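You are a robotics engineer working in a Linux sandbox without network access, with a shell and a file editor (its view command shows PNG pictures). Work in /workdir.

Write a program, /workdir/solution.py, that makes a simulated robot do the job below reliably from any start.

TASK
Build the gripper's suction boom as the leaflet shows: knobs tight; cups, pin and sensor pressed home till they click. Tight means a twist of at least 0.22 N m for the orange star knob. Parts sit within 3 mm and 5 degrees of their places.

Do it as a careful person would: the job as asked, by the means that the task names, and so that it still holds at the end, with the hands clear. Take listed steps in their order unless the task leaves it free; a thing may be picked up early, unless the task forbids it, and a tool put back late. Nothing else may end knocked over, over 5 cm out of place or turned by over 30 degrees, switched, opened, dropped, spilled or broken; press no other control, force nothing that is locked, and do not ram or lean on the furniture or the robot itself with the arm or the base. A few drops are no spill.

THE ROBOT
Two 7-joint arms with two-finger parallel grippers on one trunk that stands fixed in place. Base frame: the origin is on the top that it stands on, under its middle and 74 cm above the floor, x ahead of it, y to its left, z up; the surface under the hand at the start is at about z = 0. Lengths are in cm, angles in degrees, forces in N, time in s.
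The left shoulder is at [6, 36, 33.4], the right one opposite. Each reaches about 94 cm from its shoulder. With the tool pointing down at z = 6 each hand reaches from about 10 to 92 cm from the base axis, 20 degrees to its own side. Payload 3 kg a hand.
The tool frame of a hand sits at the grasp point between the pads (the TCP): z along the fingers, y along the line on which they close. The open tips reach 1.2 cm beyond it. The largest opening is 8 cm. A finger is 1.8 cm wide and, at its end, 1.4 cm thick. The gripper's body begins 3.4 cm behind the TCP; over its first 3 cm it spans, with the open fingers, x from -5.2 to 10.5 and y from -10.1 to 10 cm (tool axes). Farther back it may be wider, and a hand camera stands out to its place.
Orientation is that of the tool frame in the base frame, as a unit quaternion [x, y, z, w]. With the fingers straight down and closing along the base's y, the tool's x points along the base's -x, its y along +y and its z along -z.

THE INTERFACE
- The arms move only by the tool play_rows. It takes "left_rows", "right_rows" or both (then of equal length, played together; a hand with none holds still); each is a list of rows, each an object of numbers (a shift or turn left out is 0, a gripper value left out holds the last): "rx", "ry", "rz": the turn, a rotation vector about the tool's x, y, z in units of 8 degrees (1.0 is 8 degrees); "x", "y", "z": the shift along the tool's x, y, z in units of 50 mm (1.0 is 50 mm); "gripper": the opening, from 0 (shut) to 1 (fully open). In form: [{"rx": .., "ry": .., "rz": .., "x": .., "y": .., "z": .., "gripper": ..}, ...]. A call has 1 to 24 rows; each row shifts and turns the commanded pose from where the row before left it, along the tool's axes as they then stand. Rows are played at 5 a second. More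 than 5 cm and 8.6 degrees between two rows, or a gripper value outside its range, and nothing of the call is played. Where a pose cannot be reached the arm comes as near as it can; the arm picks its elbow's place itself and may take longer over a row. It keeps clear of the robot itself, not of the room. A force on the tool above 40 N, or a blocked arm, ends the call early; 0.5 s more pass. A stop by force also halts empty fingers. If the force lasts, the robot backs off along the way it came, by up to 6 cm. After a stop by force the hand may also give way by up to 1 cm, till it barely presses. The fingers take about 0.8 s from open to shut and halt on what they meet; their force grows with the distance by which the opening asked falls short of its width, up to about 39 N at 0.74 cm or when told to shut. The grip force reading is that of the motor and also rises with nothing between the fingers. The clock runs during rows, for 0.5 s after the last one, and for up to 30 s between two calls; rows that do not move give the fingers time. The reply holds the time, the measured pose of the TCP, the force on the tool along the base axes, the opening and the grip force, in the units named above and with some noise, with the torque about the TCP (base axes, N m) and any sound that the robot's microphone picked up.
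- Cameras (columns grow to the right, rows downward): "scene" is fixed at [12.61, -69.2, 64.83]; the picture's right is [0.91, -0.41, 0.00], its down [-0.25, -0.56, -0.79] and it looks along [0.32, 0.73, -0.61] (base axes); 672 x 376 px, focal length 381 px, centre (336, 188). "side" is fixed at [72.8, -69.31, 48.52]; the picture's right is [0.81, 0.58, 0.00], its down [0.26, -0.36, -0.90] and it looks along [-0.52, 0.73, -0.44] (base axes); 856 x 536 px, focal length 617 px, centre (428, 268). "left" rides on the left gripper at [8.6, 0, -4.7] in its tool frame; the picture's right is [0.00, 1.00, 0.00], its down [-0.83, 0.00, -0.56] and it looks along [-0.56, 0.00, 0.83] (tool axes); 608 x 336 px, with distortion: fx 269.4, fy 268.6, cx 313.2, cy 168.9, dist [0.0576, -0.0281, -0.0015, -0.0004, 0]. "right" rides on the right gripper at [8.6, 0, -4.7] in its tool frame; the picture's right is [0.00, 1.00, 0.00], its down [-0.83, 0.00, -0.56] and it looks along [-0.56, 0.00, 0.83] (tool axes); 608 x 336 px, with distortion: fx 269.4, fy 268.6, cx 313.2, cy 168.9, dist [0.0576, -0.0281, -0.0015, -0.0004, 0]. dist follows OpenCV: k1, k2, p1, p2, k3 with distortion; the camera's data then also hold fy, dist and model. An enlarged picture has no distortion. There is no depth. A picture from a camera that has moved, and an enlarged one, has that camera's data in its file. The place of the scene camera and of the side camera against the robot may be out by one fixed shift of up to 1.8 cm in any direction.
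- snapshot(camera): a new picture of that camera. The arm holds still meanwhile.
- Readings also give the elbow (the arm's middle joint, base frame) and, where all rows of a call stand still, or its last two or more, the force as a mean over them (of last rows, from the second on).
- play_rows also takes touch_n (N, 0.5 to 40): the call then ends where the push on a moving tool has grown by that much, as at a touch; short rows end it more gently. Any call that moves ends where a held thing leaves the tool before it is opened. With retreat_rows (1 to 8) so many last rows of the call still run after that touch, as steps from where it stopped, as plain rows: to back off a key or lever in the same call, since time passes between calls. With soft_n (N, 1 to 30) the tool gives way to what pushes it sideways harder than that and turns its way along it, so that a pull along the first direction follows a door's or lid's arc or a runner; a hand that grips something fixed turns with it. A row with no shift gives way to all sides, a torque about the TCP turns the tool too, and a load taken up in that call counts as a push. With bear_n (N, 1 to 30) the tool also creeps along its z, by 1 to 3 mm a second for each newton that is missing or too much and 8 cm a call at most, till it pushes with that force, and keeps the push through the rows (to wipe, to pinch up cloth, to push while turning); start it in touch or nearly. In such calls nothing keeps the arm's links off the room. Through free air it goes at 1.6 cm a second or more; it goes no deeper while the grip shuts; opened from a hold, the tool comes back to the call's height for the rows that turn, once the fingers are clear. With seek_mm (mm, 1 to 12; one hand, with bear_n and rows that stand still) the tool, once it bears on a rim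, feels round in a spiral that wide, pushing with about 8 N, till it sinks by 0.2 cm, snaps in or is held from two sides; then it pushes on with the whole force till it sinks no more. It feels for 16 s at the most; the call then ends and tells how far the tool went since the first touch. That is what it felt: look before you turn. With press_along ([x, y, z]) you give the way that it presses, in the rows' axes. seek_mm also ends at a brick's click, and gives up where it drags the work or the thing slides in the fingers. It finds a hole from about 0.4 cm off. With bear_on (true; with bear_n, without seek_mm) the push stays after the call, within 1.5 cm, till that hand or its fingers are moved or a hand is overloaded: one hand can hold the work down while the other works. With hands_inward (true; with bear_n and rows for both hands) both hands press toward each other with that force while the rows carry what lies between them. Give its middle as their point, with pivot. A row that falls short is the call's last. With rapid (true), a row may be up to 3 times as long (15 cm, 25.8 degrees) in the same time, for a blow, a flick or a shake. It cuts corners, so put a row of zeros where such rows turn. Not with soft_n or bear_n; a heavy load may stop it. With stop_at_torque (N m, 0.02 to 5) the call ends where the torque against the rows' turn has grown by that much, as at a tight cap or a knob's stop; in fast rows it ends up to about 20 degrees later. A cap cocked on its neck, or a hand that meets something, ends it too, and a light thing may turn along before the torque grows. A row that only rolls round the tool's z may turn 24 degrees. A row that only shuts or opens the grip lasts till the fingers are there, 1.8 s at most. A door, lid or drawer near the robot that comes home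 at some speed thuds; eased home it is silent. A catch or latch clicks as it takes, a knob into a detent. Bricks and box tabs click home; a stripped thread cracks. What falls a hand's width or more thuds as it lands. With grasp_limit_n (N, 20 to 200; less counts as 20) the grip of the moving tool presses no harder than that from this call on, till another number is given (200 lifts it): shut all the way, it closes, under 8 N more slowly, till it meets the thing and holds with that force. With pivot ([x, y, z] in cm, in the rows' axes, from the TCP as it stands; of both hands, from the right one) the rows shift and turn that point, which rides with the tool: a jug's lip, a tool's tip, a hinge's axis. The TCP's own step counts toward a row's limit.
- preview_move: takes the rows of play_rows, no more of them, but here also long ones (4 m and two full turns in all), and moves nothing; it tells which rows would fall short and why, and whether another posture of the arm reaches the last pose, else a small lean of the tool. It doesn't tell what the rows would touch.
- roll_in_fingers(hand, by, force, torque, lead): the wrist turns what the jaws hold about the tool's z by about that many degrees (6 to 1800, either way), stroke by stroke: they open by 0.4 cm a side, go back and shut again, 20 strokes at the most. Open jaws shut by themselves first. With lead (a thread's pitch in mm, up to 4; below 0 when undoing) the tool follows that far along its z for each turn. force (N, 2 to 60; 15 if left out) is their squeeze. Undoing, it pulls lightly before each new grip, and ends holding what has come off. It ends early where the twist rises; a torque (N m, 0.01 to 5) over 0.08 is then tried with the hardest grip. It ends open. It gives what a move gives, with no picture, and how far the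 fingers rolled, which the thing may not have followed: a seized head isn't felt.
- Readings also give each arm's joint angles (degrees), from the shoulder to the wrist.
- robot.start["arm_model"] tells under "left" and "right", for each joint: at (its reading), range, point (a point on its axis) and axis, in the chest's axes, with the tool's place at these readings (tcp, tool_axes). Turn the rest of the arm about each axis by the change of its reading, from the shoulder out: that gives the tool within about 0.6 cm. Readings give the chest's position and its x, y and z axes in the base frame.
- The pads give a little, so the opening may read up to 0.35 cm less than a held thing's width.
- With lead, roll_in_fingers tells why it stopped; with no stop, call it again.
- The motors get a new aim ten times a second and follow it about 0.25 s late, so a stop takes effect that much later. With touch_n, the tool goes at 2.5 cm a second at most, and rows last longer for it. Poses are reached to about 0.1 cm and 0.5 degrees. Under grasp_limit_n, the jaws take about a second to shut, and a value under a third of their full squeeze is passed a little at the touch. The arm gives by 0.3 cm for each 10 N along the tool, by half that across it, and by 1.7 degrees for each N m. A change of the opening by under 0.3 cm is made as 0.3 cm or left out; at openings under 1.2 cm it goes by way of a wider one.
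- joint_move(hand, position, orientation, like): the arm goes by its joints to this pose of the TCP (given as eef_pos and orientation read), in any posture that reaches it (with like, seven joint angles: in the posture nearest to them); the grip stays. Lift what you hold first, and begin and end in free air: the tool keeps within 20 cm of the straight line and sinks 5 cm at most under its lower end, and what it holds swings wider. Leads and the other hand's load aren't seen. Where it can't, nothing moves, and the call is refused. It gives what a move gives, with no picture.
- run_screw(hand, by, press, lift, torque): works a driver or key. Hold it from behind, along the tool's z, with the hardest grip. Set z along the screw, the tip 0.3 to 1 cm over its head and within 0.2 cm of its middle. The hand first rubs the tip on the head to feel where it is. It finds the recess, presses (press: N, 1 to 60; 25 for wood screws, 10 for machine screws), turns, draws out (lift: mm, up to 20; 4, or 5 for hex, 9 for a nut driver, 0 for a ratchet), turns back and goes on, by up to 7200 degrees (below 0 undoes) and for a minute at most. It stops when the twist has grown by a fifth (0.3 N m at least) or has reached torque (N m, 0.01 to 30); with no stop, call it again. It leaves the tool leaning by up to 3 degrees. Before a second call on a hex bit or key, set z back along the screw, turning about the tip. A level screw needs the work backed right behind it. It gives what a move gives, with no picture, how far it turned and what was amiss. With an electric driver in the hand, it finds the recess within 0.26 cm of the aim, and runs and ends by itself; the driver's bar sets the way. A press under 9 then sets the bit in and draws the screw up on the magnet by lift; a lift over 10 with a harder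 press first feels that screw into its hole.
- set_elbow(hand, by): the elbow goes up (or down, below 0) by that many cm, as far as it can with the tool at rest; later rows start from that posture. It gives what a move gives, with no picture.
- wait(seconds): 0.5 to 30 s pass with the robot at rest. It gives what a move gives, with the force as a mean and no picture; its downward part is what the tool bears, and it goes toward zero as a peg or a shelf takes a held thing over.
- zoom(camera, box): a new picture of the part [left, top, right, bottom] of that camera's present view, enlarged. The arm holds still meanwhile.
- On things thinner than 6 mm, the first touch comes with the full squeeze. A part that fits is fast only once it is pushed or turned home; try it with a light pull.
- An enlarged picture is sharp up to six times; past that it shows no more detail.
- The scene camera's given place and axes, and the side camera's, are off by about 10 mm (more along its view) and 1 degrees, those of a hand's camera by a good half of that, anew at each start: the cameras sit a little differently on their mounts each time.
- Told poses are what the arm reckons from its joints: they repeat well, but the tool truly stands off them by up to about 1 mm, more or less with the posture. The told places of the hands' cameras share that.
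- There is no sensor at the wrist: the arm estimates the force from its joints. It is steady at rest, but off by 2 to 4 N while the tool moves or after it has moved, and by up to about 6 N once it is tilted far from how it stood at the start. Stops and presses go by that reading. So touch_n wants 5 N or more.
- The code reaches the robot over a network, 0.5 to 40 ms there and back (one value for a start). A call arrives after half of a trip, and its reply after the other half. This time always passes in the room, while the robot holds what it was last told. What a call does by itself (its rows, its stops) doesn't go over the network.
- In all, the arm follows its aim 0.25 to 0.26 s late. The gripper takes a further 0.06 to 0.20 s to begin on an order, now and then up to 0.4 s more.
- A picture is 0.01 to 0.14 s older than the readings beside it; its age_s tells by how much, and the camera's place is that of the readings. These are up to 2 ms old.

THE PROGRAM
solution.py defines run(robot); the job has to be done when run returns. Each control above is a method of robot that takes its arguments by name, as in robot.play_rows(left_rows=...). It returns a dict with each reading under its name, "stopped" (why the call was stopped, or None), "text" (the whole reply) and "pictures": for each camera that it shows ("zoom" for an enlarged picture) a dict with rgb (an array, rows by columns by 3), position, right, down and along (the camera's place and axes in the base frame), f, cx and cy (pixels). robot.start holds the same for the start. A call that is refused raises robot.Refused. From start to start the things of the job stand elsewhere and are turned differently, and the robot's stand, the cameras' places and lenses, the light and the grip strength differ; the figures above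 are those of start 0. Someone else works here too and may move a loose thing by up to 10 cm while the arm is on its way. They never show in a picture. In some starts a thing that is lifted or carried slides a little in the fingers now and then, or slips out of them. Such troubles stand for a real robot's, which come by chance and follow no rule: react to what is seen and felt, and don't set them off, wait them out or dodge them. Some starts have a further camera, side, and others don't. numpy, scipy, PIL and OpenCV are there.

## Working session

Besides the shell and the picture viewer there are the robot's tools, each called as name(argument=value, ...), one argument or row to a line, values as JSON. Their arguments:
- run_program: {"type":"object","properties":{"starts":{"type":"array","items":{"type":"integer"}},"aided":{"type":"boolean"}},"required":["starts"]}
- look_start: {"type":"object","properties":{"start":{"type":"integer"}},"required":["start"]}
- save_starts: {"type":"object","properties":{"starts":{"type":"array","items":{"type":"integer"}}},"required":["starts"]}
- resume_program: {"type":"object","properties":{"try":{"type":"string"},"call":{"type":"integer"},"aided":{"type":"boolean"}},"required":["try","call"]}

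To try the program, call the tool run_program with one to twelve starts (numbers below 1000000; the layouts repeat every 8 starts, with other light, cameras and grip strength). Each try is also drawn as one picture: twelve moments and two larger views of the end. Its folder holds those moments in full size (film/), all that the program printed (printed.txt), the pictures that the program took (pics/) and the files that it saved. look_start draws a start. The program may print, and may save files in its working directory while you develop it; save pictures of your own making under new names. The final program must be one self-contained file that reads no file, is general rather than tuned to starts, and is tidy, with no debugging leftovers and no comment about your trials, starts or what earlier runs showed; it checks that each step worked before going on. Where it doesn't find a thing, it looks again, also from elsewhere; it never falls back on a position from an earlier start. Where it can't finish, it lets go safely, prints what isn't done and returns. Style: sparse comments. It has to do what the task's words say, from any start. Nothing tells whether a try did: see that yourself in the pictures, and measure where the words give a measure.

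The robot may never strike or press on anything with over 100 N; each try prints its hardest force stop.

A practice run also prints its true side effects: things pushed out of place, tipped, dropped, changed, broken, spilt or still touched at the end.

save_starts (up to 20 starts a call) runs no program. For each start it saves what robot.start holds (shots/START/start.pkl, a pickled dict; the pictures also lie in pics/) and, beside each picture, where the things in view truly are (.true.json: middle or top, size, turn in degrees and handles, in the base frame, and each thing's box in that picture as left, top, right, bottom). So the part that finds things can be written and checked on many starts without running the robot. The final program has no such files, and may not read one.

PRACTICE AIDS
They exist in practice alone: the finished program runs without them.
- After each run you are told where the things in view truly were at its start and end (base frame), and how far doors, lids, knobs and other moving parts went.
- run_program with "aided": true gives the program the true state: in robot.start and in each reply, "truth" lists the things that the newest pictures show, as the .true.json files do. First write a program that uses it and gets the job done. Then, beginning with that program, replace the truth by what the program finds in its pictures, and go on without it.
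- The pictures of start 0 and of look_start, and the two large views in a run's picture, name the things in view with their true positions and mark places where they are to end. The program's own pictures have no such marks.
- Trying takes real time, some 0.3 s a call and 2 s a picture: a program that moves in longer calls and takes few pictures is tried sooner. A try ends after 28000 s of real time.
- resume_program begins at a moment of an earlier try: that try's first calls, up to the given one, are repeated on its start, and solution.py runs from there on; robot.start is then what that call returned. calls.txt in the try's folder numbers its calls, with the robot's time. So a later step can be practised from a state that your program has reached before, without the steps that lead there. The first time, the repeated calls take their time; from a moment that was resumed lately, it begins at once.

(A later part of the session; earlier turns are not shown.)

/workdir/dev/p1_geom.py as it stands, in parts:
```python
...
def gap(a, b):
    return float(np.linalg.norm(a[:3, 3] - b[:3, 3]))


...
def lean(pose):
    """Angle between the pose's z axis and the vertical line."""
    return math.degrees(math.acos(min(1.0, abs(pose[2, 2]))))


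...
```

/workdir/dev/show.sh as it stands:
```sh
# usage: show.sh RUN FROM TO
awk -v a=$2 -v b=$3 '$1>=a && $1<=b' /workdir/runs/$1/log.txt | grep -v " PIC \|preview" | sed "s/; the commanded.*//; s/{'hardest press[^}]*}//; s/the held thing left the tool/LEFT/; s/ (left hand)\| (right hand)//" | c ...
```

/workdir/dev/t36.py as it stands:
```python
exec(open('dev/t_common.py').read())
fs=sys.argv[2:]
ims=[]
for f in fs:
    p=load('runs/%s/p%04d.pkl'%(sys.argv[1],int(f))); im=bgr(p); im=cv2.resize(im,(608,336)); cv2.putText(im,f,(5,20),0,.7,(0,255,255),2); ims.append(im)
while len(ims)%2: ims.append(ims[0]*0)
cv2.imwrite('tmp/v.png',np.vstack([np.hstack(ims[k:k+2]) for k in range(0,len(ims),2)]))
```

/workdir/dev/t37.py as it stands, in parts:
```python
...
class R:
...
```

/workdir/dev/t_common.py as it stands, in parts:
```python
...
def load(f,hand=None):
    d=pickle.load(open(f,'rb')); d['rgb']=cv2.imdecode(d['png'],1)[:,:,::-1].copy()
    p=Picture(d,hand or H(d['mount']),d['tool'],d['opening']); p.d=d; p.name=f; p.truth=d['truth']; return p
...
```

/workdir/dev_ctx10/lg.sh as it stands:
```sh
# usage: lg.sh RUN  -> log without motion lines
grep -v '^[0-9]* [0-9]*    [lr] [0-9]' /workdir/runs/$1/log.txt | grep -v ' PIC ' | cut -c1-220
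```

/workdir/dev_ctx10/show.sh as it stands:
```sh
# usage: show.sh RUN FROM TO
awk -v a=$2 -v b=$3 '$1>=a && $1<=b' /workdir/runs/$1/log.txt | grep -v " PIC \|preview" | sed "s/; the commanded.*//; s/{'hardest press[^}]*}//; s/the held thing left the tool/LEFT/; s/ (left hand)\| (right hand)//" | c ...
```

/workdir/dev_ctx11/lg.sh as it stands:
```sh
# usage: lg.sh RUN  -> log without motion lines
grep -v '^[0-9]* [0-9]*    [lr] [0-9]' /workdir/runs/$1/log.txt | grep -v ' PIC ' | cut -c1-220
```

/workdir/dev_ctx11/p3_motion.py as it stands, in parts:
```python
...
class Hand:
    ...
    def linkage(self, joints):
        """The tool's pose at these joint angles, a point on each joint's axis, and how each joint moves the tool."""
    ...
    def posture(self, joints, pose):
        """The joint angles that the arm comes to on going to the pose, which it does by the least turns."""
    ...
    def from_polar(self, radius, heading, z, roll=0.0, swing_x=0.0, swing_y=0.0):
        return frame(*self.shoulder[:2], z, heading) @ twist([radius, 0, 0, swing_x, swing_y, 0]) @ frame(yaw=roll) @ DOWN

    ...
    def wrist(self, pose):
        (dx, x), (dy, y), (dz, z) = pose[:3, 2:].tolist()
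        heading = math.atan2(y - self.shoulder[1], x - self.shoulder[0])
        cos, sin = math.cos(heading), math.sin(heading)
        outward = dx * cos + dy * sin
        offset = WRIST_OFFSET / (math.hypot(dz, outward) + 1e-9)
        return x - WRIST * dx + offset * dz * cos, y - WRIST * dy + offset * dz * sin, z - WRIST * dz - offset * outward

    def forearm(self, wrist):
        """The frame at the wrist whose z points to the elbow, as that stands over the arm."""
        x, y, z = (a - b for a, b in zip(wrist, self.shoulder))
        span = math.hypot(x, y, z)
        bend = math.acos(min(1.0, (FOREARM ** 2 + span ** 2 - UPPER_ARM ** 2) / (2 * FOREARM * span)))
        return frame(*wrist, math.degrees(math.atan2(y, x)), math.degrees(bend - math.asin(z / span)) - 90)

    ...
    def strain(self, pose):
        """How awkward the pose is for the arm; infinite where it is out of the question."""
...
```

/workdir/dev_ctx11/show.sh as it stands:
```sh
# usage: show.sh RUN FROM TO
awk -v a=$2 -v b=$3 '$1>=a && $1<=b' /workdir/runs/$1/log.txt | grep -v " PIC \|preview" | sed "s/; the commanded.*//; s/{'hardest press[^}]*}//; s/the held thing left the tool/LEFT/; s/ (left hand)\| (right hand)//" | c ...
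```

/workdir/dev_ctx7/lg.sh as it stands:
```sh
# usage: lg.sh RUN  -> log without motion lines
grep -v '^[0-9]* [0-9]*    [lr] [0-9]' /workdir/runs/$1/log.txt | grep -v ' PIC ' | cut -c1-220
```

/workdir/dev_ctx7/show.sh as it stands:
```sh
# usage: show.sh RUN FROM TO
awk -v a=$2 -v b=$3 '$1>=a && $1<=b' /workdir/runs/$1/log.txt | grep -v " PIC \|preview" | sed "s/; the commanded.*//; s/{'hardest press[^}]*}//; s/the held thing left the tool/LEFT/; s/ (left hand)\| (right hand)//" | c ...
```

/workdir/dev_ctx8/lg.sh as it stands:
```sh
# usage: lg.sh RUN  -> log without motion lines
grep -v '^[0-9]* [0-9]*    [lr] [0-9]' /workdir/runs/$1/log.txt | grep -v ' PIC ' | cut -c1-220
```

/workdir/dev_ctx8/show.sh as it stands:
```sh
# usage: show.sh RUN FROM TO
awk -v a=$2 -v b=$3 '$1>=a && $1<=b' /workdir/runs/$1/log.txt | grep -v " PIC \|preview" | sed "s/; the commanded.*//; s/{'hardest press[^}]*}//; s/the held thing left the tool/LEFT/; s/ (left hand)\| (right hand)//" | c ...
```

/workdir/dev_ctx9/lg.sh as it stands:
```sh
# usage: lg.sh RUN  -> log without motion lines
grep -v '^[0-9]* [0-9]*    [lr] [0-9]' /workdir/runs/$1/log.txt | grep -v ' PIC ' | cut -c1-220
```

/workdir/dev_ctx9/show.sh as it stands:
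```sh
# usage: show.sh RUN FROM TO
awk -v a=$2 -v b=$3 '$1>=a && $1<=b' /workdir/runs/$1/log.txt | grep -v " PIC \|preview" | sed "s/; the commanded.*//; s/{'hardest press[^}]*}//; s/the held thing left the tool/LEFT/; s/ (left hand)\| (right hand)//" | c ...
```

```bash
cd /workdir; cat > dev/t38.py <<'E'
__name__='x'
exec(open('dev/t37.py').read())
h=Hand(R(),'right'); print(h.model['range'].T)
for r,z,sy in ((30,5,0),(40,5,0),(44,8,-22),(44,24,-22),(60,5,0),(60,5,-30),(75,10,-40),(25,10,20),(36,15,-34),(30,62,0),(50,15,-34)):
    p=h.from_polar(r,0,z,0,0,sy); q=np.array([0,0,0,110,0,65,0.])
    for k in range(12): q=h.posture(q,p)
    w=h.wrist(p); f=h.forearm(w)
    print(r,z,sy,q.round(),'err %.1f'%gap(h.linkage(q)[0],p),'fore %.0f'%lean(f),'fore+sy %.0f'%(lean(f)+sy),'strain %.1f'%h.strain(p))
E
export OMP_NUM_THREADS=1 OPENBLAS_NUM_THREADS=1; python dev/t38.py; sh dev/lg.sh 041_start61 | grep -v "truth err\|STROKE\|HEIGHT\|HOLD\|NOTE\|LAST\|CONFIRM\|PULL\|TIGHT\|preview\|BOOM\|SWING" | awk '$1>1100' | cut -c1-190 | head -100
```

```text
[[-164.  -99. -164.    6. -164.  -33. -209.]
 [ 164.   99.  164.  174.  164.  179.  119.]]
30 5 0 [ -0.   7.   0. 172.  -0.   2.   0.] err 0.0 fore 14 fore+sy 14 strain 0.8
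40 5 0 [  0.  15.   0. 155.   0.  11.  -0.] err 0.0 fore 23 fore+sy 23 strain 0.1
44 8 -22 [  0.  16.   0. 159.   0. -17.  -0.] err 0.0 fore 17 fore+sy -5 strain 0.1
44 24 -22 [  0. -17.   0. 161.   0.  14.  -0.] err 0.0 fore 48 fore+sy 26 strain 0.1
60 5 0 [  0.  35.   0. 115.   0.  30.  -0.] err 0.0 fore 42 fore+sy 42 strain 0.1
60 5 -30 [  0.  36.   0. 131.   0. -17.  -0.] err 0.0 fore 25 fore+sy -5 strain 0.1
75 10 -40 [  0.  46.   0. 104.   0. -10.  -0.] err 0.0 fore 42 fore+sy 2 strain 0.1
25 10 20 [  0.  -9.   0. 169.   0.  39.  -0.] err 0.0 fore 32 fore+sy 52 strain 0.2
36 15 -34 [-90.  18. 101. 174.  41. -33. -37.] err 1.7 fore 15 fore+sy -19 strain inf
30 62 0 [  0. -38.   0. 111.   0. 107.  -0.] err 0.0 fore 61 fore+sy 61 strain 0.1
50 15 -34 [  0.  11.   0. 155.   0. -21.  -0.] err 0.0 fore 25 fore+sy -9 strain 0.1
1106 1854 RECOGNISE spring [39.74 21.    1.61] [14.15  0.  ] [ 0.65  1.   33.9 ]
1106 1854 ENTER spring [39.74 21.    1.61] None False
1110 1859 EXAMINE arm [30.05  9.55  5.2   0.07  0.  ] -> [30.04  9.55  5.2   0.16  0.  ] [ 0.43  0.92 53.82]
1114 1861 EXAMINE spring [39.74 21.   -0.04 14.15  0.  ] -> [39.77 21.04 -0.04 14.15  0.  ] [ 0.77  1.   11.7 ]
1115 1861 PLAN spring left mount 0.15 [  0.     2.4    1.95 255.     0.     0.     0.     0.  ] mount 0 lean 0 0 [0. 0. 1.] [35.04  9.56  8.2  60.16  0.  ]
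1118 1864 TROUBLE the spring has been moved
1126 1871 ASKEW [41.42 20.86  1.04 81.57 90.04] [ 0.01  0.   38.1 ] True
1126 1871 RECOGNISE spring [39.79 21.07  1.  ] [171.66  90.  ] [ 0.01  0.   36.6 ]
1129 1877 LEADS spring [(0.84, [37.3, 28.8, 1.6], 0), (0.44, [37.1, 29.4, 1.0], 90)]
1135 1882 RECOGNISE spring [37.35 28.76  1.61] [11.38  0.  ] [ 0.57  1.   33.75]
1135 1882 ENTER spring [37.35 28.76  1.61] None False
1139 1888 EXAMINE arm [30.04  9.55  5.2   0.16  0.  ] -> [30.05  9.52  5.2   0.12  0.  ] [ 0.44  0.93 53.56]
1143 1891 EXAMINE spring [37.35 28.76 -0.04 11.38  0.  ] -> [37.35 28.76 -0.04 11.38  0.  ] [ 0.8  1.  11.7]
1144 1891 PLAN spring left mount 0.16 [  0.     2.4    1.95 285.     0.     0.     0.     0.  ] mount 0 lean 0 0 [0. 0. 1.] [35.05  9.53  8.2  30.12  0.  ]
1169 1928 EXAMINE arm [ 29.91 -12.42   5.2  180.     0.  ] -> [  29.93  -12.36    5.2  -179.95    0.  ] [ 0.42  0.91 54.34]
1173 1932 EXAMINE spring [45.5  18.72  0.    0.    0.  ] -> [45.51 18.7   0.    0.    0.  ] [ 0.8  1.  11.7]
1174 1932 PLAN spring left mount 0.16 [  0.     2.4    1.95 330.     0.     0.     0.     0.  ] mount 0 lean 0 0 [0. 0. 1.] [  24.93  -12.36    8.2  -104.95    0.  ]
1201 1973 EXAMINE arm [ 30.08 -23.34   5.2   -0.05   0.  ] -> [ 30.09 -23.31   5.2   -0.05   0.  ] [ 0.43  0.92 53.56]
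1206 1982 EXAMINE spring [32.02 34.81  0.    0.    0.  ] -> [32.01 34.8   0.    0.    0.  ] [ 0.8  1.  11.7]
1207 1982 PLAN spring left mount 1.0 [  0.     2.4    1.95 330.   -24.     0.     0.     0.  ] mount 0 lean 24 24 [0. 0. 1.] [  35.09  -23.31    8.2  -150.05    0.  ]
1237 2035 EXAMINE arm [30.05  9.52  5.2   0.12  0.  ] -> [30.06  9.52  5.2  -0.02  0.  ] [ 0.38  0.91 44.2 ]
1241 2040 EXAMINE cup [ 42.95 -44.95   0.8    0.     0.  ] -> [ 42.97 -44.97   0.8    0.     0.  ] [ 0.76  1.   17.64]
1242 2040 PLAN cup right mount 0.05 [ 0.   2.5  4.1 45.   0.   0.   0.   0. ] mount 0 lean 0 0 [0. 0. 1.] [35.06  9.52 11.6  59.98  0.  ]
1255 2057 FORCED DROP [48.97, -23.77, 12.36]
1255 2057 TROUBLE the right hand was stopped: the held thing left the tool
1274 2081 SLID
1283 2098 EXAMINE arm [30.06  9.52  5.2  -0.02  0.  ] -> [30.    9.48  5.2  -0.04  0.  ] [ 0.35  0.92 44.2 ]
1288 2105 EXAMINE cup [ 42.95 -45.04   0.8    0.     0.  ] -> [ 42.87 -44.96   0.8    0.     0.  ] [ 0.76  1.   17.64]
1289 2105 PLAN cup right mount 0.14 [ 0.   2.5  4.1 75.   0.   0.   0.   0. ] mount 0 lean 0 0 [0. 0. 1.] [35.    9.48 11.6  29.96  0.  ]
1319 2145 EXAMINE arm [  29.93  -12.36    5.2  -179.95    0.  ] -> [  29.87  -12.42    5.2  -179.91    0.  ] [ 0.39  0.92 44.46]
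1323 2149 EXAMINE cup [ 42.93 -36.97   0.8    0.     0.  ] -> [ 42.95 -37.     0.8    0.     0.  ] [ 0.79  1.   17.64]
1324 2149 PLAN cup right mount 0.42 [  0.    2.5   4.1  45.  -12.    0.    0.    0. ] mount 0 lean 12 12 [0. 0. 1.] [ 24.87 -12.43  11.6   45.09   0.  ]
1351 2185 EXAMINE arm [ 30.09 -23.31   5.2   -0.05   0.  ] -> [ 30.01 -23.37   5.2    0.01   0.  ] [ 0.43  0.89 42.9 ]
1355 2188 EXAMINE cup [ 42.99 -28.96   0.8    0.     0.  ] -> [ 42.89 -28.98   0.8    0.     0.  ] [ 0.75  1.   17.64]
1356 2188 PLAN cup right mount 0.73 [  0.    2.5   4.1 120.   12.    0.    0.    0. ] mount 0 lean 12 12 [0. 0. 1.] [ 35.01 -23.37  11.6   15.01   0.  ]
1384 2223 EXAMINE block [29.98 -1.31  5.2  -0.37  0.  ] -> [29.88 -1.37  5.2  -0.45  0.  ] [ 0.51  0.93 58.87]
1393 2234 EXAMINE sensor [ 31.96 -46.95   0.5  -44.9    0.  ] -> [ 32.   -47.03   0.5  -44.9    0.  ] [ 0.76  1.   12.42]
1394 2234 PLAN sensor right mount 0.54 [  0.    5.9   1.8  30.  -12.    0.    0.    0. ] mount 0 lean 12 12 [0. 0. 1.] [34.88 -1.41  7.1  59.55  0.  ]
1411 2251 FORCED DROP [31.97, -47.03, 14.23]
1411 2251 TROUBLE the right hand was stopped: the held thing left the tool
1417 2258 LEADS sensor [(1.2, [31.9, -47.0, 4.2], 0), (0.54, [31.1, -31.4, 12.1], 0), (0.5, [25.9, -46.8, 4.2], 0), (0.48, [27.1, -19.9, 1.0], 88), (0.34, [29.8, -49.1, 3.7], 0), (0.33, [29.
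1423 2264 RECOGNISE sensor [ 31.92 -47.     4.19] [-45.41   0.  ] [ 0.37  0.8  53.13]
1423 2264 ENTER sensor [ 31.92 -47.     4.19] None False
1427 2272 EXAMINE block [29.88 -1.37  5.2  -0.45  0.  ] -> [29.91 -1.39  5.2  -0.43  0.  ] [ 0.52  0.94 58.87]
1432 2279 EXAMINE sensor [ 31.92 -47.     0.5  -45.41   0.  ] -> [ 31.95 -47.04   0.5  -45.41   0.  ] [ 0.73  1.   12.42]
1433 2279 PLAN sensor right mount 0.71 [  0.    5.9   1.8   0.  -12.    0.    0.    0. ] mount 0 lean 12 12 [0. 0. 1.] [34.91 -1.42  7.1  89.57  0.  ]
1446 2293 FORCED DROP [41.74, -26.37, 14.26]
1446 2293 TROUBLE the right hand was stopped: the held thing left the tool
1452 2299 LEADS sensor [(0.55, [38.4, -22.9, 1.0], 88), (0.51, [31.5, -10.1, 10.7], 0), (0.45, [33.2, -13.7, 11.9], 0), (0.42, [51.8, -19.7, 3.7], 0), (0.39, [38.6, -23.3, 3.7], 0), (0.37, [
1458 2306 RECOGNISE sensor [ 38.79 -23.6    1.02] [-68.02  92.1 ] [ 0.24  0.95 83.95]
1458 2306 ENTER sensor [ 38.79 -23.6    1.02] None False
1460 2306 SWEEP sensor right -45 2.5 [ 38.79 -23.6    1.02] -> [ 39.47 -18.37   1.02] lean 50.675557196394884 [ 38.71 -28.37   8.66] [ 43.21 -20.57   8.66]
1464 2327 EXAMINE pin [ 25.96 -46.96   0.5    0.1    0.  ] -> [ 25.96 -46.9    0.5    0.1    0.  ] [ 0.27  1.   19.5 ]
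1465 2327 PLAN pin right stage 1.5 [  0.    8.1   1.4  15.  -45.    0.    0.    0. ] mount 0 lean 45 45 [0. 0. 1.] [ 25.96 -46.9    0.5    0.1    0.  ]
1476 2339 FORCED DROP [26.0, -46.93, 11.63]
1476 2339 TROUBLE the right hand was stopped: the held thing left the tool
1482 2344 LEADS pin [(0.71, [31.0, -32.7, 0.8], 88), (0.44, [27.2, -29.0, 7.8], 88), (0.39, [25.8, -30.4, 4.5], 0), (0.31, [31.8, -46.9, 5.0], 0), (0.31, [30.9, -48.9, 4.9], 0), (0.3, [27.9,
1489 2355 RECOGNISE pin [ 31.02 -32.92   0.83] [155.82  92.5 ] [ 0.27  0.97 70.46]
1489 2355 ENTER pin [ 31.02 -32.92   0.83] None False
1489 2355 TROUBLE no hand can get at the sensor
1498 2373 RECOGNISE sensor [ 38.77 -23.57   1.02] [-68.17  92.1 ] [ 0.26  0.95 84.41]
1498 2373 ENTER sensor [ 38.77 -23.57   1.02] None False
1498 2373 TROUBLE no hand can get at the sensor
1510 2390 RECOGNISE sensor [ 38.76 -23.57   1.02] [-68.01  92.1 ] [ 0.25  0.95 84.41]
1510 2390 LONG SHOT True 2
1513 2394 LEADS sensor [(0.57, [52.0, -14.0, 1.0], 88), (0.53, [51.9, -18.0, 1.0], 88), (0.51, [42.1, -39.4, 3.7], 0), (0.46, [38.4, -23.0, 1.0], 88), (0.4, [37.6, -21.3, 3.7], 0), (0.4, [37
1519 2402 RECOGNISE pin [ 51.72 -14.71   0.83] [89.29 92.5 ] [ 0.17  0.98 82.94]
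1525 2414 RECOGNISE pin [ 51.73 -14.82   0.83] [89.02 92.5 ] [ 0.19  0.98 78.52]
1531 2421 ASKEW [ 39.75 -38.84   1.04 -98.79  92.13] [ 0.17  0.41 82.8 ] True
1531 2421 RECOGNISE sensor [ 43.45 -39.04   1.02] [-179.97   92.1 ] [ 0.16  0.39 86.94]
1531 2421 LONG SHOT False 0
1537 2433 RECOGNISE sensor [ 38.77 -23.62   1.02] [-68.04  92.1 ] [ 0.24  0.94 83.95]
1537 2433 LONG SHOT True 2
1543 2441 ASKEW [ 38.62 -21.37   0.33 113.66  87.8 ] [ 0.16  0.51 50.44] False
1543 2441 RECOGNISE pin [ 34.65 -22.29   0.83] [ 9.69 92.5 ] [ 0.05  0.45 59.8 ]
1549 2450 ASKEW [  38.77  -21.51    0.8  -136.82   71.97] [ 0.11  0.48 54.08] False
1549 2450 RECOGNISE pin [ 34.86 -22.19   0.83] [-0.78 92.5 ] [ 0.06  0.48 61.1 ]
1555 2461 RECOGNISE sensor [ 38.77 -23.52   1.02] [-68.11  92.1 ] [ 0.24  0.94 86.25]
1555 2461 LONG SHOT True 2
1583 2492 LEADS sensor [(0.59, [38.7, -23.6, 1.0], 88), (0.47, [31.0, -2.3, 3.7], 0), (0.39, [52.5, 16.5, 3.7], 0), (0.39, [28.8, -4.9, 10.7], 0), (0.39, [52.4, 8.8, 3.7], 0), (0.36, [52.5, 
1589 2503 RECOGNISE sensor [ 38.77 -23.57   1.02] [-67.94  92.1 ] [ 0.24  0.95 84.64]
1589 2503 LONG SHOT True 2
1595 2512 ASKEW [  31.27   -4.78    0.61 -137.91   79.46] [ 0.05  1.   17.48] True
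1595 2512 RECOGNISE sensor [27.69 -4.15  1.28] [-137.91   79.46] [ 0.05  1.   17.48]
1602 2528 ASKEW [52.06 16.39  0.99 96.4  91.42] [ 0.16  1.   38.22] True
1602 2528 RECOGNISE pin [56.37 16.3   0.83] [178.95  92.5 ] [ 0.15  0.99 36.4 ]
1602 2528 LONG SHOT False 0
1608 2539 ASKEW [24.81 -6.12  7.51 81.69 82.87] [ 0.22  0.52 96.37] True
1608 2539 RECOGNISE sensor [28.48 -6.12  7.97] [81.69 82.87] [ 0.22  0.52 96.37]
1608 2539 LONG SHOT False 0
1614 2553 ASKEW [53.02 12.86  1.17 98.91 93.61] [ 0.1   0.97 38.22] True
1614 2553 RECOGNISE pin [56.21  9.98  0.83] [-179.49   92.5 ] [ 0.15  0.99 36.92]
1614 2553 LONG SHOT False 0
1620 2567 RECOGNISE sensor [54.05 13.78  1.02] [178.66  92.1 ] [ 0.23  0.89 58.42]
1620 2567 LONG SHOT False 0
1627 2580 ASKEW [  39.25  -21.4     1.4  -116.61   87.37] [ 0.07  0.46 56.16] True
1627 2580 RECOGNISE pin [ 35.05 -22.71   0.83] [ 0.06 92.5 ] [ 0.08  0.49 68.64]
1644 2606 NO ROUTE 0 d1644.pkl
1654 2620 LEADS sensor [(0.6, [38.8, -23.5, 1.0], 88), (0.41, [25.1, 8.7, 8.0], 88), (0.37, [7.1, -3.3, 3.7], 0), (0.37, [7.5, -3.2, 3.7], 0), (0.35, [40.1, 9.4, 8.0], 88), (0.33, [8.9, 3.0,
1663 2641 RECOGNISE sensor [ 38.77 -23.59   1.02] [-68.1  92.1] [ 0.25  0.96 83.95]
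```

```bash
cd /workdir; F='truth err\|STROKE\|HEIGHT\|HOLD\|NOTE\|LAST\|CONFIRM\|PULL\|TIGHT\|preview\|BOOM\|SWING\|ASKEW\|RECOGNISE\|LONG SHOT\|EXAMINE'; for s in 62 66 60; do echo == $s; sh dev/lg.sh 041_start$s | grep -v "$F" | sed -n '/FORCED DROP/,$p' | cut -c1-170 | grep -v "PLAN cup\|was stopped: the held" | head -24; done; grep -n "XS\b" dev/p2_vision.py | head; ls runs/041_start62/film
```

```text
== 62
1190 1857 FORCED DROP [31.94, -46.98, 14.23]
1196 1863 LEADS sensor [(0.53, [31.1, -31.4, 12.1], 0), (0.51, [37.5, -39.1, 1.0], 88), (0.5, [39.3, -40.7, 3.7], 0), (0.47, [26.0, -47.3, 4.2], 0), (0.43, [38.4, -39.5, 
1213 1889 ENTER sensor [ 38.06 -39.37   1.02] None False
1219 1898 PLAN sensor right stage 20.95 [0.   0.   1.79 0.   0.   0.   0.   0.12] carry [-0.42 -0.    4.38  0.   87.9   0.  ] lean 0 0 [0. 0. 1.] [  52.77  -56.84    1.16
1232 1918 FORCED DROP [46.49, -44.48, 6.1]
1238 1924 LEADS sensor [(0.45, [32.1, -47.3, 4.2], 0), (0.42, [31.6, -46.1, 3.7], 0), (0.35, [44.2, -37.0, 3.7], 0), (0.29, [44.2, -39.5, 3.7], 0), (0.29, [25.7, -46.4, 4
1300 2021 LEADS sensor [(0.48, [31.4, -2.3, 3.7], 0), (0.4, [28.8, -5.0, 10.7], 0), (0.39, [52.3, 7.1, 3.7], 0), (0.37, [52.1, 12.2, 3.7], 0), (0.36, [31.1, 6.9, 10.7], 0
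1344 2114 ENTER sensor [ 71.77 -32.28   1.02] None False
1359 2142 PLAN sensor right mount 4.41 [0.   0.   1.79 0.   0.   0.   0.   1.13] mount [ -0.69   0.     4.37  -0.   111.9    0.  ] lean 24 68 [0. 0. 1.] [ 35.02  -1.48   
1372 2156 FORCED DROP [73.38, -33.18, 9.83]
1378 2162 LEADS sensor [(0.47, [53.6, -24.2, 3.7], 0), (0.47, [45.4, -38.4, 3.7], 0)]
1423 2219 LEADS sensor [(0.41, [52.2, 2.6, 3.7], 0), (0.4, [28.8, -4.9, 10.7], 0), (0.4, [52.2, 10.6, 3.7], 0), (0.39, [52.3, 7.1, 3.7], 0), (0.37, [31.1, 6.9, 10.7], 0),
1509 2365 LEADS sensor [(0.42, [30.0, 38.9, 1.0], 88), (0.42, [20.8, 47.2, 1.0], 88), (0.38, [7.2, -3.0, 3.7], 0), (0.38, [3.2, -4.1, 3.7], 0), (0.37, [7.9, -2.9, 3.7], 0
1756 2544 LEADS sensor [(0.41, [52.1, 6.0, 3.7], 0), (0.4, [52.2, 2.4, 3.7], 0), (0.38, [26.0, -46.4, 4.2], 0), (0.37, [51.9, 13.5, 3.7], 0), (0.35, [32.1, -46.6, 4.2], 0
1876 2649 NO ROUTE 0 d1876.pkl
1876 2649 ENTER sensor [30.09 -9.83  8.42] None False
1883 2659 PLAN sensor left stage 24.92 [0.   0.   4.47 0.   0.   0.   0.   3.79] scoop [-0.49  0.47  6.16 88.78 51.26 92.09] lean 0 0 [0. 0. 1.] [ 38.79  32.85   1.16 150
1896 2678 TROUBLE the sensor was not gripped
1907 2701 LEADS sensor [(0.35, [32.4, -29.8, 3.7], 0), (0.26, [48.1, -2.2, 3.7], 0)]
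1956 2772 LEADS sensor [(0.41, [52.4, -11.7, 3.7], 0), (0.4, [28.8, -4.9, 10.7], 0), (0.39, [52.2, 10.6, 3.7], 0), (0.39, [52.3, 7.0, 3.7], 0), (0.37, [25.7, -46.6, 4.2],
2041 2921 LEADS sensor [(0.49, [49.0, 44.3, 1.0], 88), (0.41, [30.0, 39.2, 1.0], 88), (0.37, [7.8, -2.9, 3.7], 0), (0.36, [6.7, -3.2, 3.7], 0), (0.35, [4.6, -3.6, 3.7], 0
2336 3101 LEADS sensor [(0.47, [52.4, -24.9, 3.7], 0), (0.41, [52.1, 6.0, 3.7], 0), (0.4, [52.2, 2.4, 3.7], 0), (0.37, [51.9, 13.5, 3.7], 0), (0.37, [26.2, -46.9, 4.2], 0
2451 3199 NO ROUTE 0 d2451.pkl
2451 3199 ENTER sensor [ 32.01 -47.58   2.54] None False
== 66
1149 1808 FORCED DROP [41.26, -15.25, 15.92]
1155 1812 LEADS sensor [(0.57, [42.3, -29.4, 3.7], 0), (0.51, [36.0, -7.7, 1.0], 88), (0.43, [36.7, -10.8, 8.0], 88), (0.4, [42.2, -17.5, 3.7], 0), (0.36, [34.8, -17.3, 3
1168 1833 ENTER sensor [35.47 -8.17  1.02] None False
1173 1857 SWEEP sensor left -45 2.0 [35.47 -8.17  1.02] -> [37.44 -9.16  1.02] lean 9.20654151920776 [37.62 -1.87  6.94] [41.85 -3.41  6.94]
1179 1866 PLAN pin left stage 6.89 [  0.    8.1   1.4  15.  -45.    0.    0.    0. ] mount 0 lean 45 45 [0. 0. 1.] [ 26.03 -37.05   0.5    0.04   0.  ]
1192 1882 FORCED DROP [33.3, -23.93, 20.63]
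1203 1897 LEADS pin [(0.73, [25.9, -22.4, 0.8], 88), (0.42, [32.0, -17.4, 7.8], 88), (0.37, [34.4, -19.5, 4.5], 0), (0.37, [29.6, -23.7, 4.5], 0), (0.37, [29.6, -23.7, 4.
1211 1917 ENTER pin [ 26.02 -22.52   0.83] None False
1211 1917 TROUBLE no hand can get at the sensor
1220 1938 ENTER sensor [35.54 -8.23  1.02] None False
1220 1938 TROUBLE no hand can get at the sensor
1231 1961 LEADS sensor [(0.52, [35.0, -8.7, 1.0], 88), (0.44, [33.5, -10.3, 3.7], 0), (0.44, [33.5, -10.4, 3.7], 0), (0.42, [25.6, -18.7, 1.0], 88), (0.33, [35.3, -8.7, 8
1324 2125 LEADS sensor [(0.52, [35.6, -8.2, 1.0], 88), (0.4, [50.1, 5.4, 3.7], 0), (0.36, [31.4, -4.3, 11.9], 0), (0.33, [28.8, 5.9, 10.7], 0), (0.29, [36.5, -7.2, 3.7], 
1448 2304 LEADS sensor [(0.52, [13.8, -56.1, 1.0], 88), (0.5, [34.9, -8.8, 1.0], 88), (0.48, [67.7, 44.7, 1.0], 88), (0.4, [66.0, -36.2, 3.7], 0), (0.4, [62.0, -34.8, 3.7
1554 2489 LEADS sensor [(0.61, [30.1, 8.0, 3.7], 0), (0.44, [35.1, -8.9, 1.0], 88), (0.43, [66.0, 24.8, 1.0], 88), (0.36, [27.2, -19.0, 4.5], 0), (0.34, [29.1, -5.1, 11.9
1653 2662 LEADS sensor [(0.43, [35.1, -8.8, 1.0], 88), (0.32, [32.3, -36.9, 4.2], 0), (0.29, [4.4, 27.0, 3.7], 0)]
1675 2705 ENTER sensor [ 30.74 -18.29   9.92] None False
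1685 2727 PLAN sensor left stage 24.21 [0.   0.   1.79 0.   0.   0.   0.   0.16] carry [  -0.4    -0.35    2.77  -73.69  -28.15 -121.07] lean 24 24 [0. 0. 1.] [ 52.87  41
1694 2744 TROUBLE the sensor was not gripped
1705 2768 LEADS sensor [(0.55, [31.1, -18.3, 8.0], 88), (0.49, [26.2, 7.1, 1.0], 88), (0.49, [29.0, -18.0, 8.0], 88), (0.49, [45.4, -28.9, 1.0], 88), (0.46, [26.2, -18.6,
1787 2936 LEADS sensor [(0.43, [35.1, -8.8, 1.0], 88), (0.41, [52.2, -8.7, 3.7], 0), (0.37, [31.3, -4.3, 11.9], 0), (0.33, [28.8, 5.9, 10.7], 0), (0.29, [32.2, -36.8, 4.2
1906 3100 LEADS sensor [(0.64, [35.5, -8.2, 1.0], 88), (0.33, [35.3, 7.8, 10.8], 0), (0.33, [68.1, 46.3, 1.0], 88), (0.32, [35.2, -17.0, 3.7], 0), (0.27, [36.3, 10.9, 8.0
1987 3230 LEADS sensor [(0.59, [30.0, 8.0, 3.7], 0), (0.45, [35.1, -8.9, 1.0], 88), (0.44, [65.9, 24.8, 1.0], 88), (0.35, [27.1, -18.9, 4.5], 0), (0.31, [32.2, -36.4, 4.2
2068 3372 LEADS sensor [(0.44, [35.2, -8.8, 1.0], 88), (0.39, [31.1, -5.1, 11.9], 0), (0.38, [31.2, -11.1, 3.7], 0), (0.32, [32.2, -36.9, 4.2], 0), (0.31, [5.0, 26.8, 3.7
== 60
1163 1943 FORCED DROP [42.91, -21.96, 4.79]
1195 1975 SLID
1236 2030 ENTER cup [42.86  4.79  2.62] None False
1240 2054 GONE cup [  42.74    5.74    0.36 -110.84   22.85]
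1240 2054 TROUBLE something has been moved
1245 2058 LEADS cup [(0.54, [39.4, 20.1, 2.4], 0), (0.53, [38.1, 13.9, 2.4], 0), (0.52, [41.3, 15.2, 2.4], 0), (0.52, [39.3, 21.4, 2.0], 66), (0.14, [25.0, 2.4, 14.1], 0)
1310 2206 LEADS cup []
1373 2258 LEADS cup [(0.35, [50.7, -51.7, 2.4], 0)]
1417 2336 LEADS cup [(0.33, [25.6, -13.2, 2.0], 66)]
1500 2429 LEADS cup []
1541 2484 LEADS cup []
1570 2515 LEADS cup []
1633 2564 LEADS cup [(0.35, [50.7, -51.7, 2.4], 0)]
1674 2640 LEADS cup [(0.31, [25.6, -13.1, 2.0], 66)]
1748 2724 LEADS cup []
1753 2733 LEADS cup []
1781 2764 LEADS cup [(0.33, [26.1, -12.8, 2.4], 0)]
1859 2865 LEADS cup []
1892 2908 LEADS cup [(0.38, [26.2, -13.1, 2.4], 0), (0.32, [25.6, -13.1, 2.0], 66)]
1938 3002 LEADS cup []
1943 3010 LEADS cup []
1971 3041 LEADS cup []
2039 3094 LEADS cup [(0.37, [50.6, -51.8, 2.4], 0), (0.35, [48.6, -51.0, 2.4], 0)]
2082 3183 LEADS cup [(0.39, [26.1, -13.1, 2.4], 0)]
236:XS, YS = np.arange(4, 70, GRID), np.arange(-66, 74, GRID)
241:    cells = np.stack(np.meshgrid(XS, YS, heights, indexing='ij'), -1).reshape(len(XS), -1, 3)
249:    total, count = (sums.reshape(len(XS), len(YS), -1).sum(2) for sums in (total, count))
270:    return [(float(best[i, j]), frame(XS[i], YS[j], 0, yaws[turn[i, j]]) @ thing.pose) for i, j in peaks_of(best, least)]
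282:    poses = (frame(XS[i], YS[j], level) for i, j in peaks_of(share, 0.1))
00_0s.png
01_120s.png
02_301s.png
03_728s.png
04_1111s.png
05_1687s.png
06_2312s.png
07_3004s.png
08_3697s.png
09_4552s.png
10_5600s.png
11_6619s.png
```

```bash
cd /workdir; sh dev/show.sh 041_start60 1158 1246 170 | grep -v "touch_n': 6\|touch_n': 10\|    r [1-4]  " | head -70; ls runs/041_start60/p1[12][0-9][0-9].pkl | sed 's/.*p//;s/.pkl//' | tr '\n' ' '; ls runs/041_start60/p*.pkl | sed 's/.*\/p//;s/.pkl//' | awk '$1>1150&&$1<1260' | tr '\n' ' '
```

```text
1158 1937    r 13 {'touch_n': 8} [42.97, -21.98, 3.26] yaw 90 lean 0 F [1.2, -0.9, 1.7] Tz -0.01 op 6.34 0.1 E [ 22 -28  61] sw 3 q3 -6  
1160 1939    r 3 {'grasp_limit_n': 200} [42.97, -21.99, 3.29] yaw 90 lean 0 F [2.0, -0.7, 0.7] Tz -0.07 op 4.0 27.3 E [ 22 -28  61] sw 3 q3 -6  
1161 1939     truth err [-0.08  0.01 -0.05]  tilt 1 vs 0.0
1161 1939 NOTE cup [0.08 0.06 0.  ] [ 0.26  0.94 63.36]
1161 1939     truth err [ 0.    0.07 -0.05]  tilt 1 vs 0.0
1162 1941    r 6  [42.96, -21.95, 4.79] yaw 90 lean 0 F [1.8, -0.4, -0.8] Tz -0.27 op 4.99 0.9 E [ 20 -29  62] sw 3 q3 -8  
1163 1943 FORCED DROP [42.91, -21.96, 4.79]
1163 1943 TROUBLE the right hand was stopped: LEFT
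1168 1946 HOLD cup [ 0.16  0.91 71.82] [ 0.43 -0.04 -2.01] [ 0.47  1.48 -0.  ] [ 0.22  0.99 60.84]
1168 1946     truth err [-0.17  0.07  1.43]  tilt 2 vs 0.0
1169 1949 HEIGHT cup 0 2.15
1172 1952 HEIGHT cup 1 1.5
1175 1955 HEIGHT cup 2 1.48
1178 1959 HEIGHT cup 3 1.49
1181 1961 HOLD cup [ 0.15  0.92 72.  ] [ 0.64 -0.03 -2.34] [1.27 3.46 0.  ] [ 0.21  0.99 66.24]
1181 1961     truth err [-0.1   0.05  1.39]  tilt 2 vs 0.4
1183 1964 HEIGHT cup 4 1.47
1186 1967 HEIGHT cup 5 1.49
1189 1970 HEIGHT cup 6 1.47
1192 1973 HEIGHT cup 7 1.46
1195 1975 HOLD cup [ 0.16  0.92 72.  ] [-0.08 -0.1  -1.36] [ 2.06 -2.02  0.  ] [ 0.45  0.98 61.02]
1195 1975     truth err [-0.15  0.04  1.45]  tilt 2 vs 0.1
1195 1975 SLID
1195 1975     truth err [-0.06 -0.02  0.09]  tilt 2 vs 2.8
1197 1980 HEIGHT cup 8 0.88
1200 1984 HEIGHT cup 9 0.96
1203 1988 HEIGHT cup 10 0.87
1206 1992 HEIGHT cup 11 0.81
1209 1995 HOLD cup [ 0.49  0.99 57.42] [-0.06  0.01  0.08] [ 0.09 -0.15  0.  ] [ 0.49  0.99 56.88]
1209 1995     truth err [-0.    0.01  0.07]  tilt 1 vs 0.2
1211 1999 HEIGHT cup 12 0.88
1214 2004 HEIGHT cup 13 0.86
1217 2008 HEIGHT cup 14 0.86
1220 2012 HEIGHT cup 15 0.86
1224 2018    r 16  [41.8, -0.03, 6.78] yaw 90 lean 3 F [1.3, -1.1, 1.3] Tz 0.01 op 4.45 26.6 E [ 19 -21  60] sw 2 q3 -6  
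1225 2018 HOLD cup [ 0.52  0.97 57.78] [-0.05  0.02  0.07] [0.41 0.08 0.  ] [ 0.53  0.98 57.6 ]
1225 2018     truth err [-0.01  0.    0.09]  tilt 1 vs 0.3
1228 2024    r 6  [41.84, 0.01, 9.54] yaw 90 lean 3 F [2.1, 0.5, -0.4] Tz -0.22 op 6.25 0.1 E [ 18 -23  61] sw 1 q3 -5  
1230 2026    r 8  [41.86, 0.02, 24.0] yaw 90 lean 3 F [2.6, -0.7, -0.2] Tz -0.22 op 6.25 0.1 E [ 12 -30  65] sw -0 q3 -4  
1232 2029    r 6  [41.99, 3.92, 13.84] yaw 90 lean 34 F [2.1, -1.5, 1.1] Tz -0.24 op 6.25 0.1 E [ 18 -17  57] sw 2 q3 -5  
1235 2030    r 6  [41.95, -2.13, 14.37] yaw 90 lean 5 F [3.9, -1.3, 0.4] Tz -0.22 op 6.25 0.1 E [ 16 -26  63] sw 0 q3 -3  
1236 2030 ASKEW [  42.74    5.74    0.36 -110.84   22.85] [ 0.28  0.73 36.18] True
1236 2030 RECOGNISE cup [42.86  4.79  2.62] [-110.84   22.85] [ 0.28  0.73 36.18]
1236 2030     truth err [  0.04   7.05 -10.35]  tilt 6 vs 22.8
1236 2030 ENTER cup [42.86  4.79  2.62] None False
1239 2054    r 10  [41.78, 8.52, 14.1] yaw 105 lean 34 F [1.1, -3.3, 1.5] Tz -0.18 op 6.25 0.0 E [ 18 -16  56] sw -0 q3 -2  
1240 2054 GONE cup [  42.74    5.74    0.36 -110.84   22.85]
1240 2054 TROUBLE something has been moved
1242 2056    r 6  [41.79, 8.57, 24.03] yaw 105 lean 34 F [1.8, -1.2, 2.2] Tz -0.36 op 6.25 0.0 E [ 16 -19  59] sw 0 q3 -1  
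1245 2058 LEADS cup [(0.54, [39.4, 20.1, 2.4], 0), (0.53, [38.1, 13.9, 2.4], 0), (0.52, [41.3, 15.2, 2.4], 0), (0.52, [39.3, 21.4, 2.0], 66), (0.14, [25.0, 2.4, 14.1], 0)
kl kl kl kl kl kl kl kl kl kl kl kl kl kl kl kl kl kl kl kl kl kl kl kl kl kl kl kl kl kl kl kl kl kl kl 1151 1152 1156 1161 1168 1181 1195 1209 1225 1233 1236 1240 1245 1251 1255 1259 
```

```bash
cd /workdir; export OMP_NUM_THREADS=1 OPENBLAS_NUM_THREADS=1; sh dev/show.sh 041_start60 1225 1228 200; python dev/t36.py 041_start60 1233 1236 1240 1245; python - <<'E'
exec(open('dev/t_common.py').read())
for n in (1225,1233,1236,1240,1245,1251,1255,1259):
    p=load('runs/041_start60/p%04d.pkl'%n)
    print(n,[(t['centre'],t['tilt']) for t in p.truth if 'cup' in t['name'] and 'arm' not in t['name']])
E
```

```text
1225 2018 HOLD cup [ 0.52  0.97 57.78] [-0.05  0.02  0.07] [0.41 0.08 0.  ] [ 0.53  0.98 57.6 ]
1225 2018     truth err [-0.01  0.    0.09]  tilt 1 vs 0.3
1226 2021    r 5 {'touch_n': 10} [41.76, 0.1, 4.93] yaw 90 lean 2 F [-0.8, -1.0, 10.4] Tz -0.06 op 4.45 26.6 E [ 20 -21  59] sw 1 q3 -4  
1227 2023    r 3  [41.75, 0.09, 4.9] yaw 90 lean 2 F [1.5, -1.1, 1.7] Tz -0.02 op 6.25 0.0 E [ 20 -21  59] sw 1 q3 -4  
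1228 2024    r 6  [41.84, 0.01, 9.54] yaw 90 lean 3 F [2.1, 0.5, -0.4] Tz -0.22 op 6.25 0.1 E [ 18 -23  61] sw 1 q3 -5  
1225 [([43.0, -14.0, 2.9], 0), ([42.0, -0.1, 4.9], 1), ([35.0, 24.4, 13.7], 0)]
1233 [([43.0, -14.0, 2.9], 0), ([42.8, 3.1, 12.3], 33), ([35.0, 24.4, 13.7], 0)]
1236 [([43.0, -14.0, 2.9], 0), ([42.8, -2.1, 12.6], 6), ([35.0, 24.4, 13.7], 0)]
1240 [([43.0, -14.0, 2.9], 0), ([42.7, 7.9, 12.5], 34), ([35.0, 24.4, 13.7], 0)]
1245 [([43.0, -14.0, 2.9], 0), ([40.8, 11.5, 16.9], 35), ([35.0, 24.4, 13.7], 0)]
1251 [([43.0, -14.0, 2.9], 0), ([36.1, -36.5, 60.3], 5), ([35.0, 24.4, 13.7], 0)]
1255 [([43.0, -14.0, 2.9], 0), ([36.1, -36.5, 60.3], 5), ([35.0, 24.4, 13.7], 0)]
1259 [([43.0, -14.0, 2.9], 0), ([36.1, -36.5, 60.3], 5), ([35.0, 24.4, 13.7], 0)]
```

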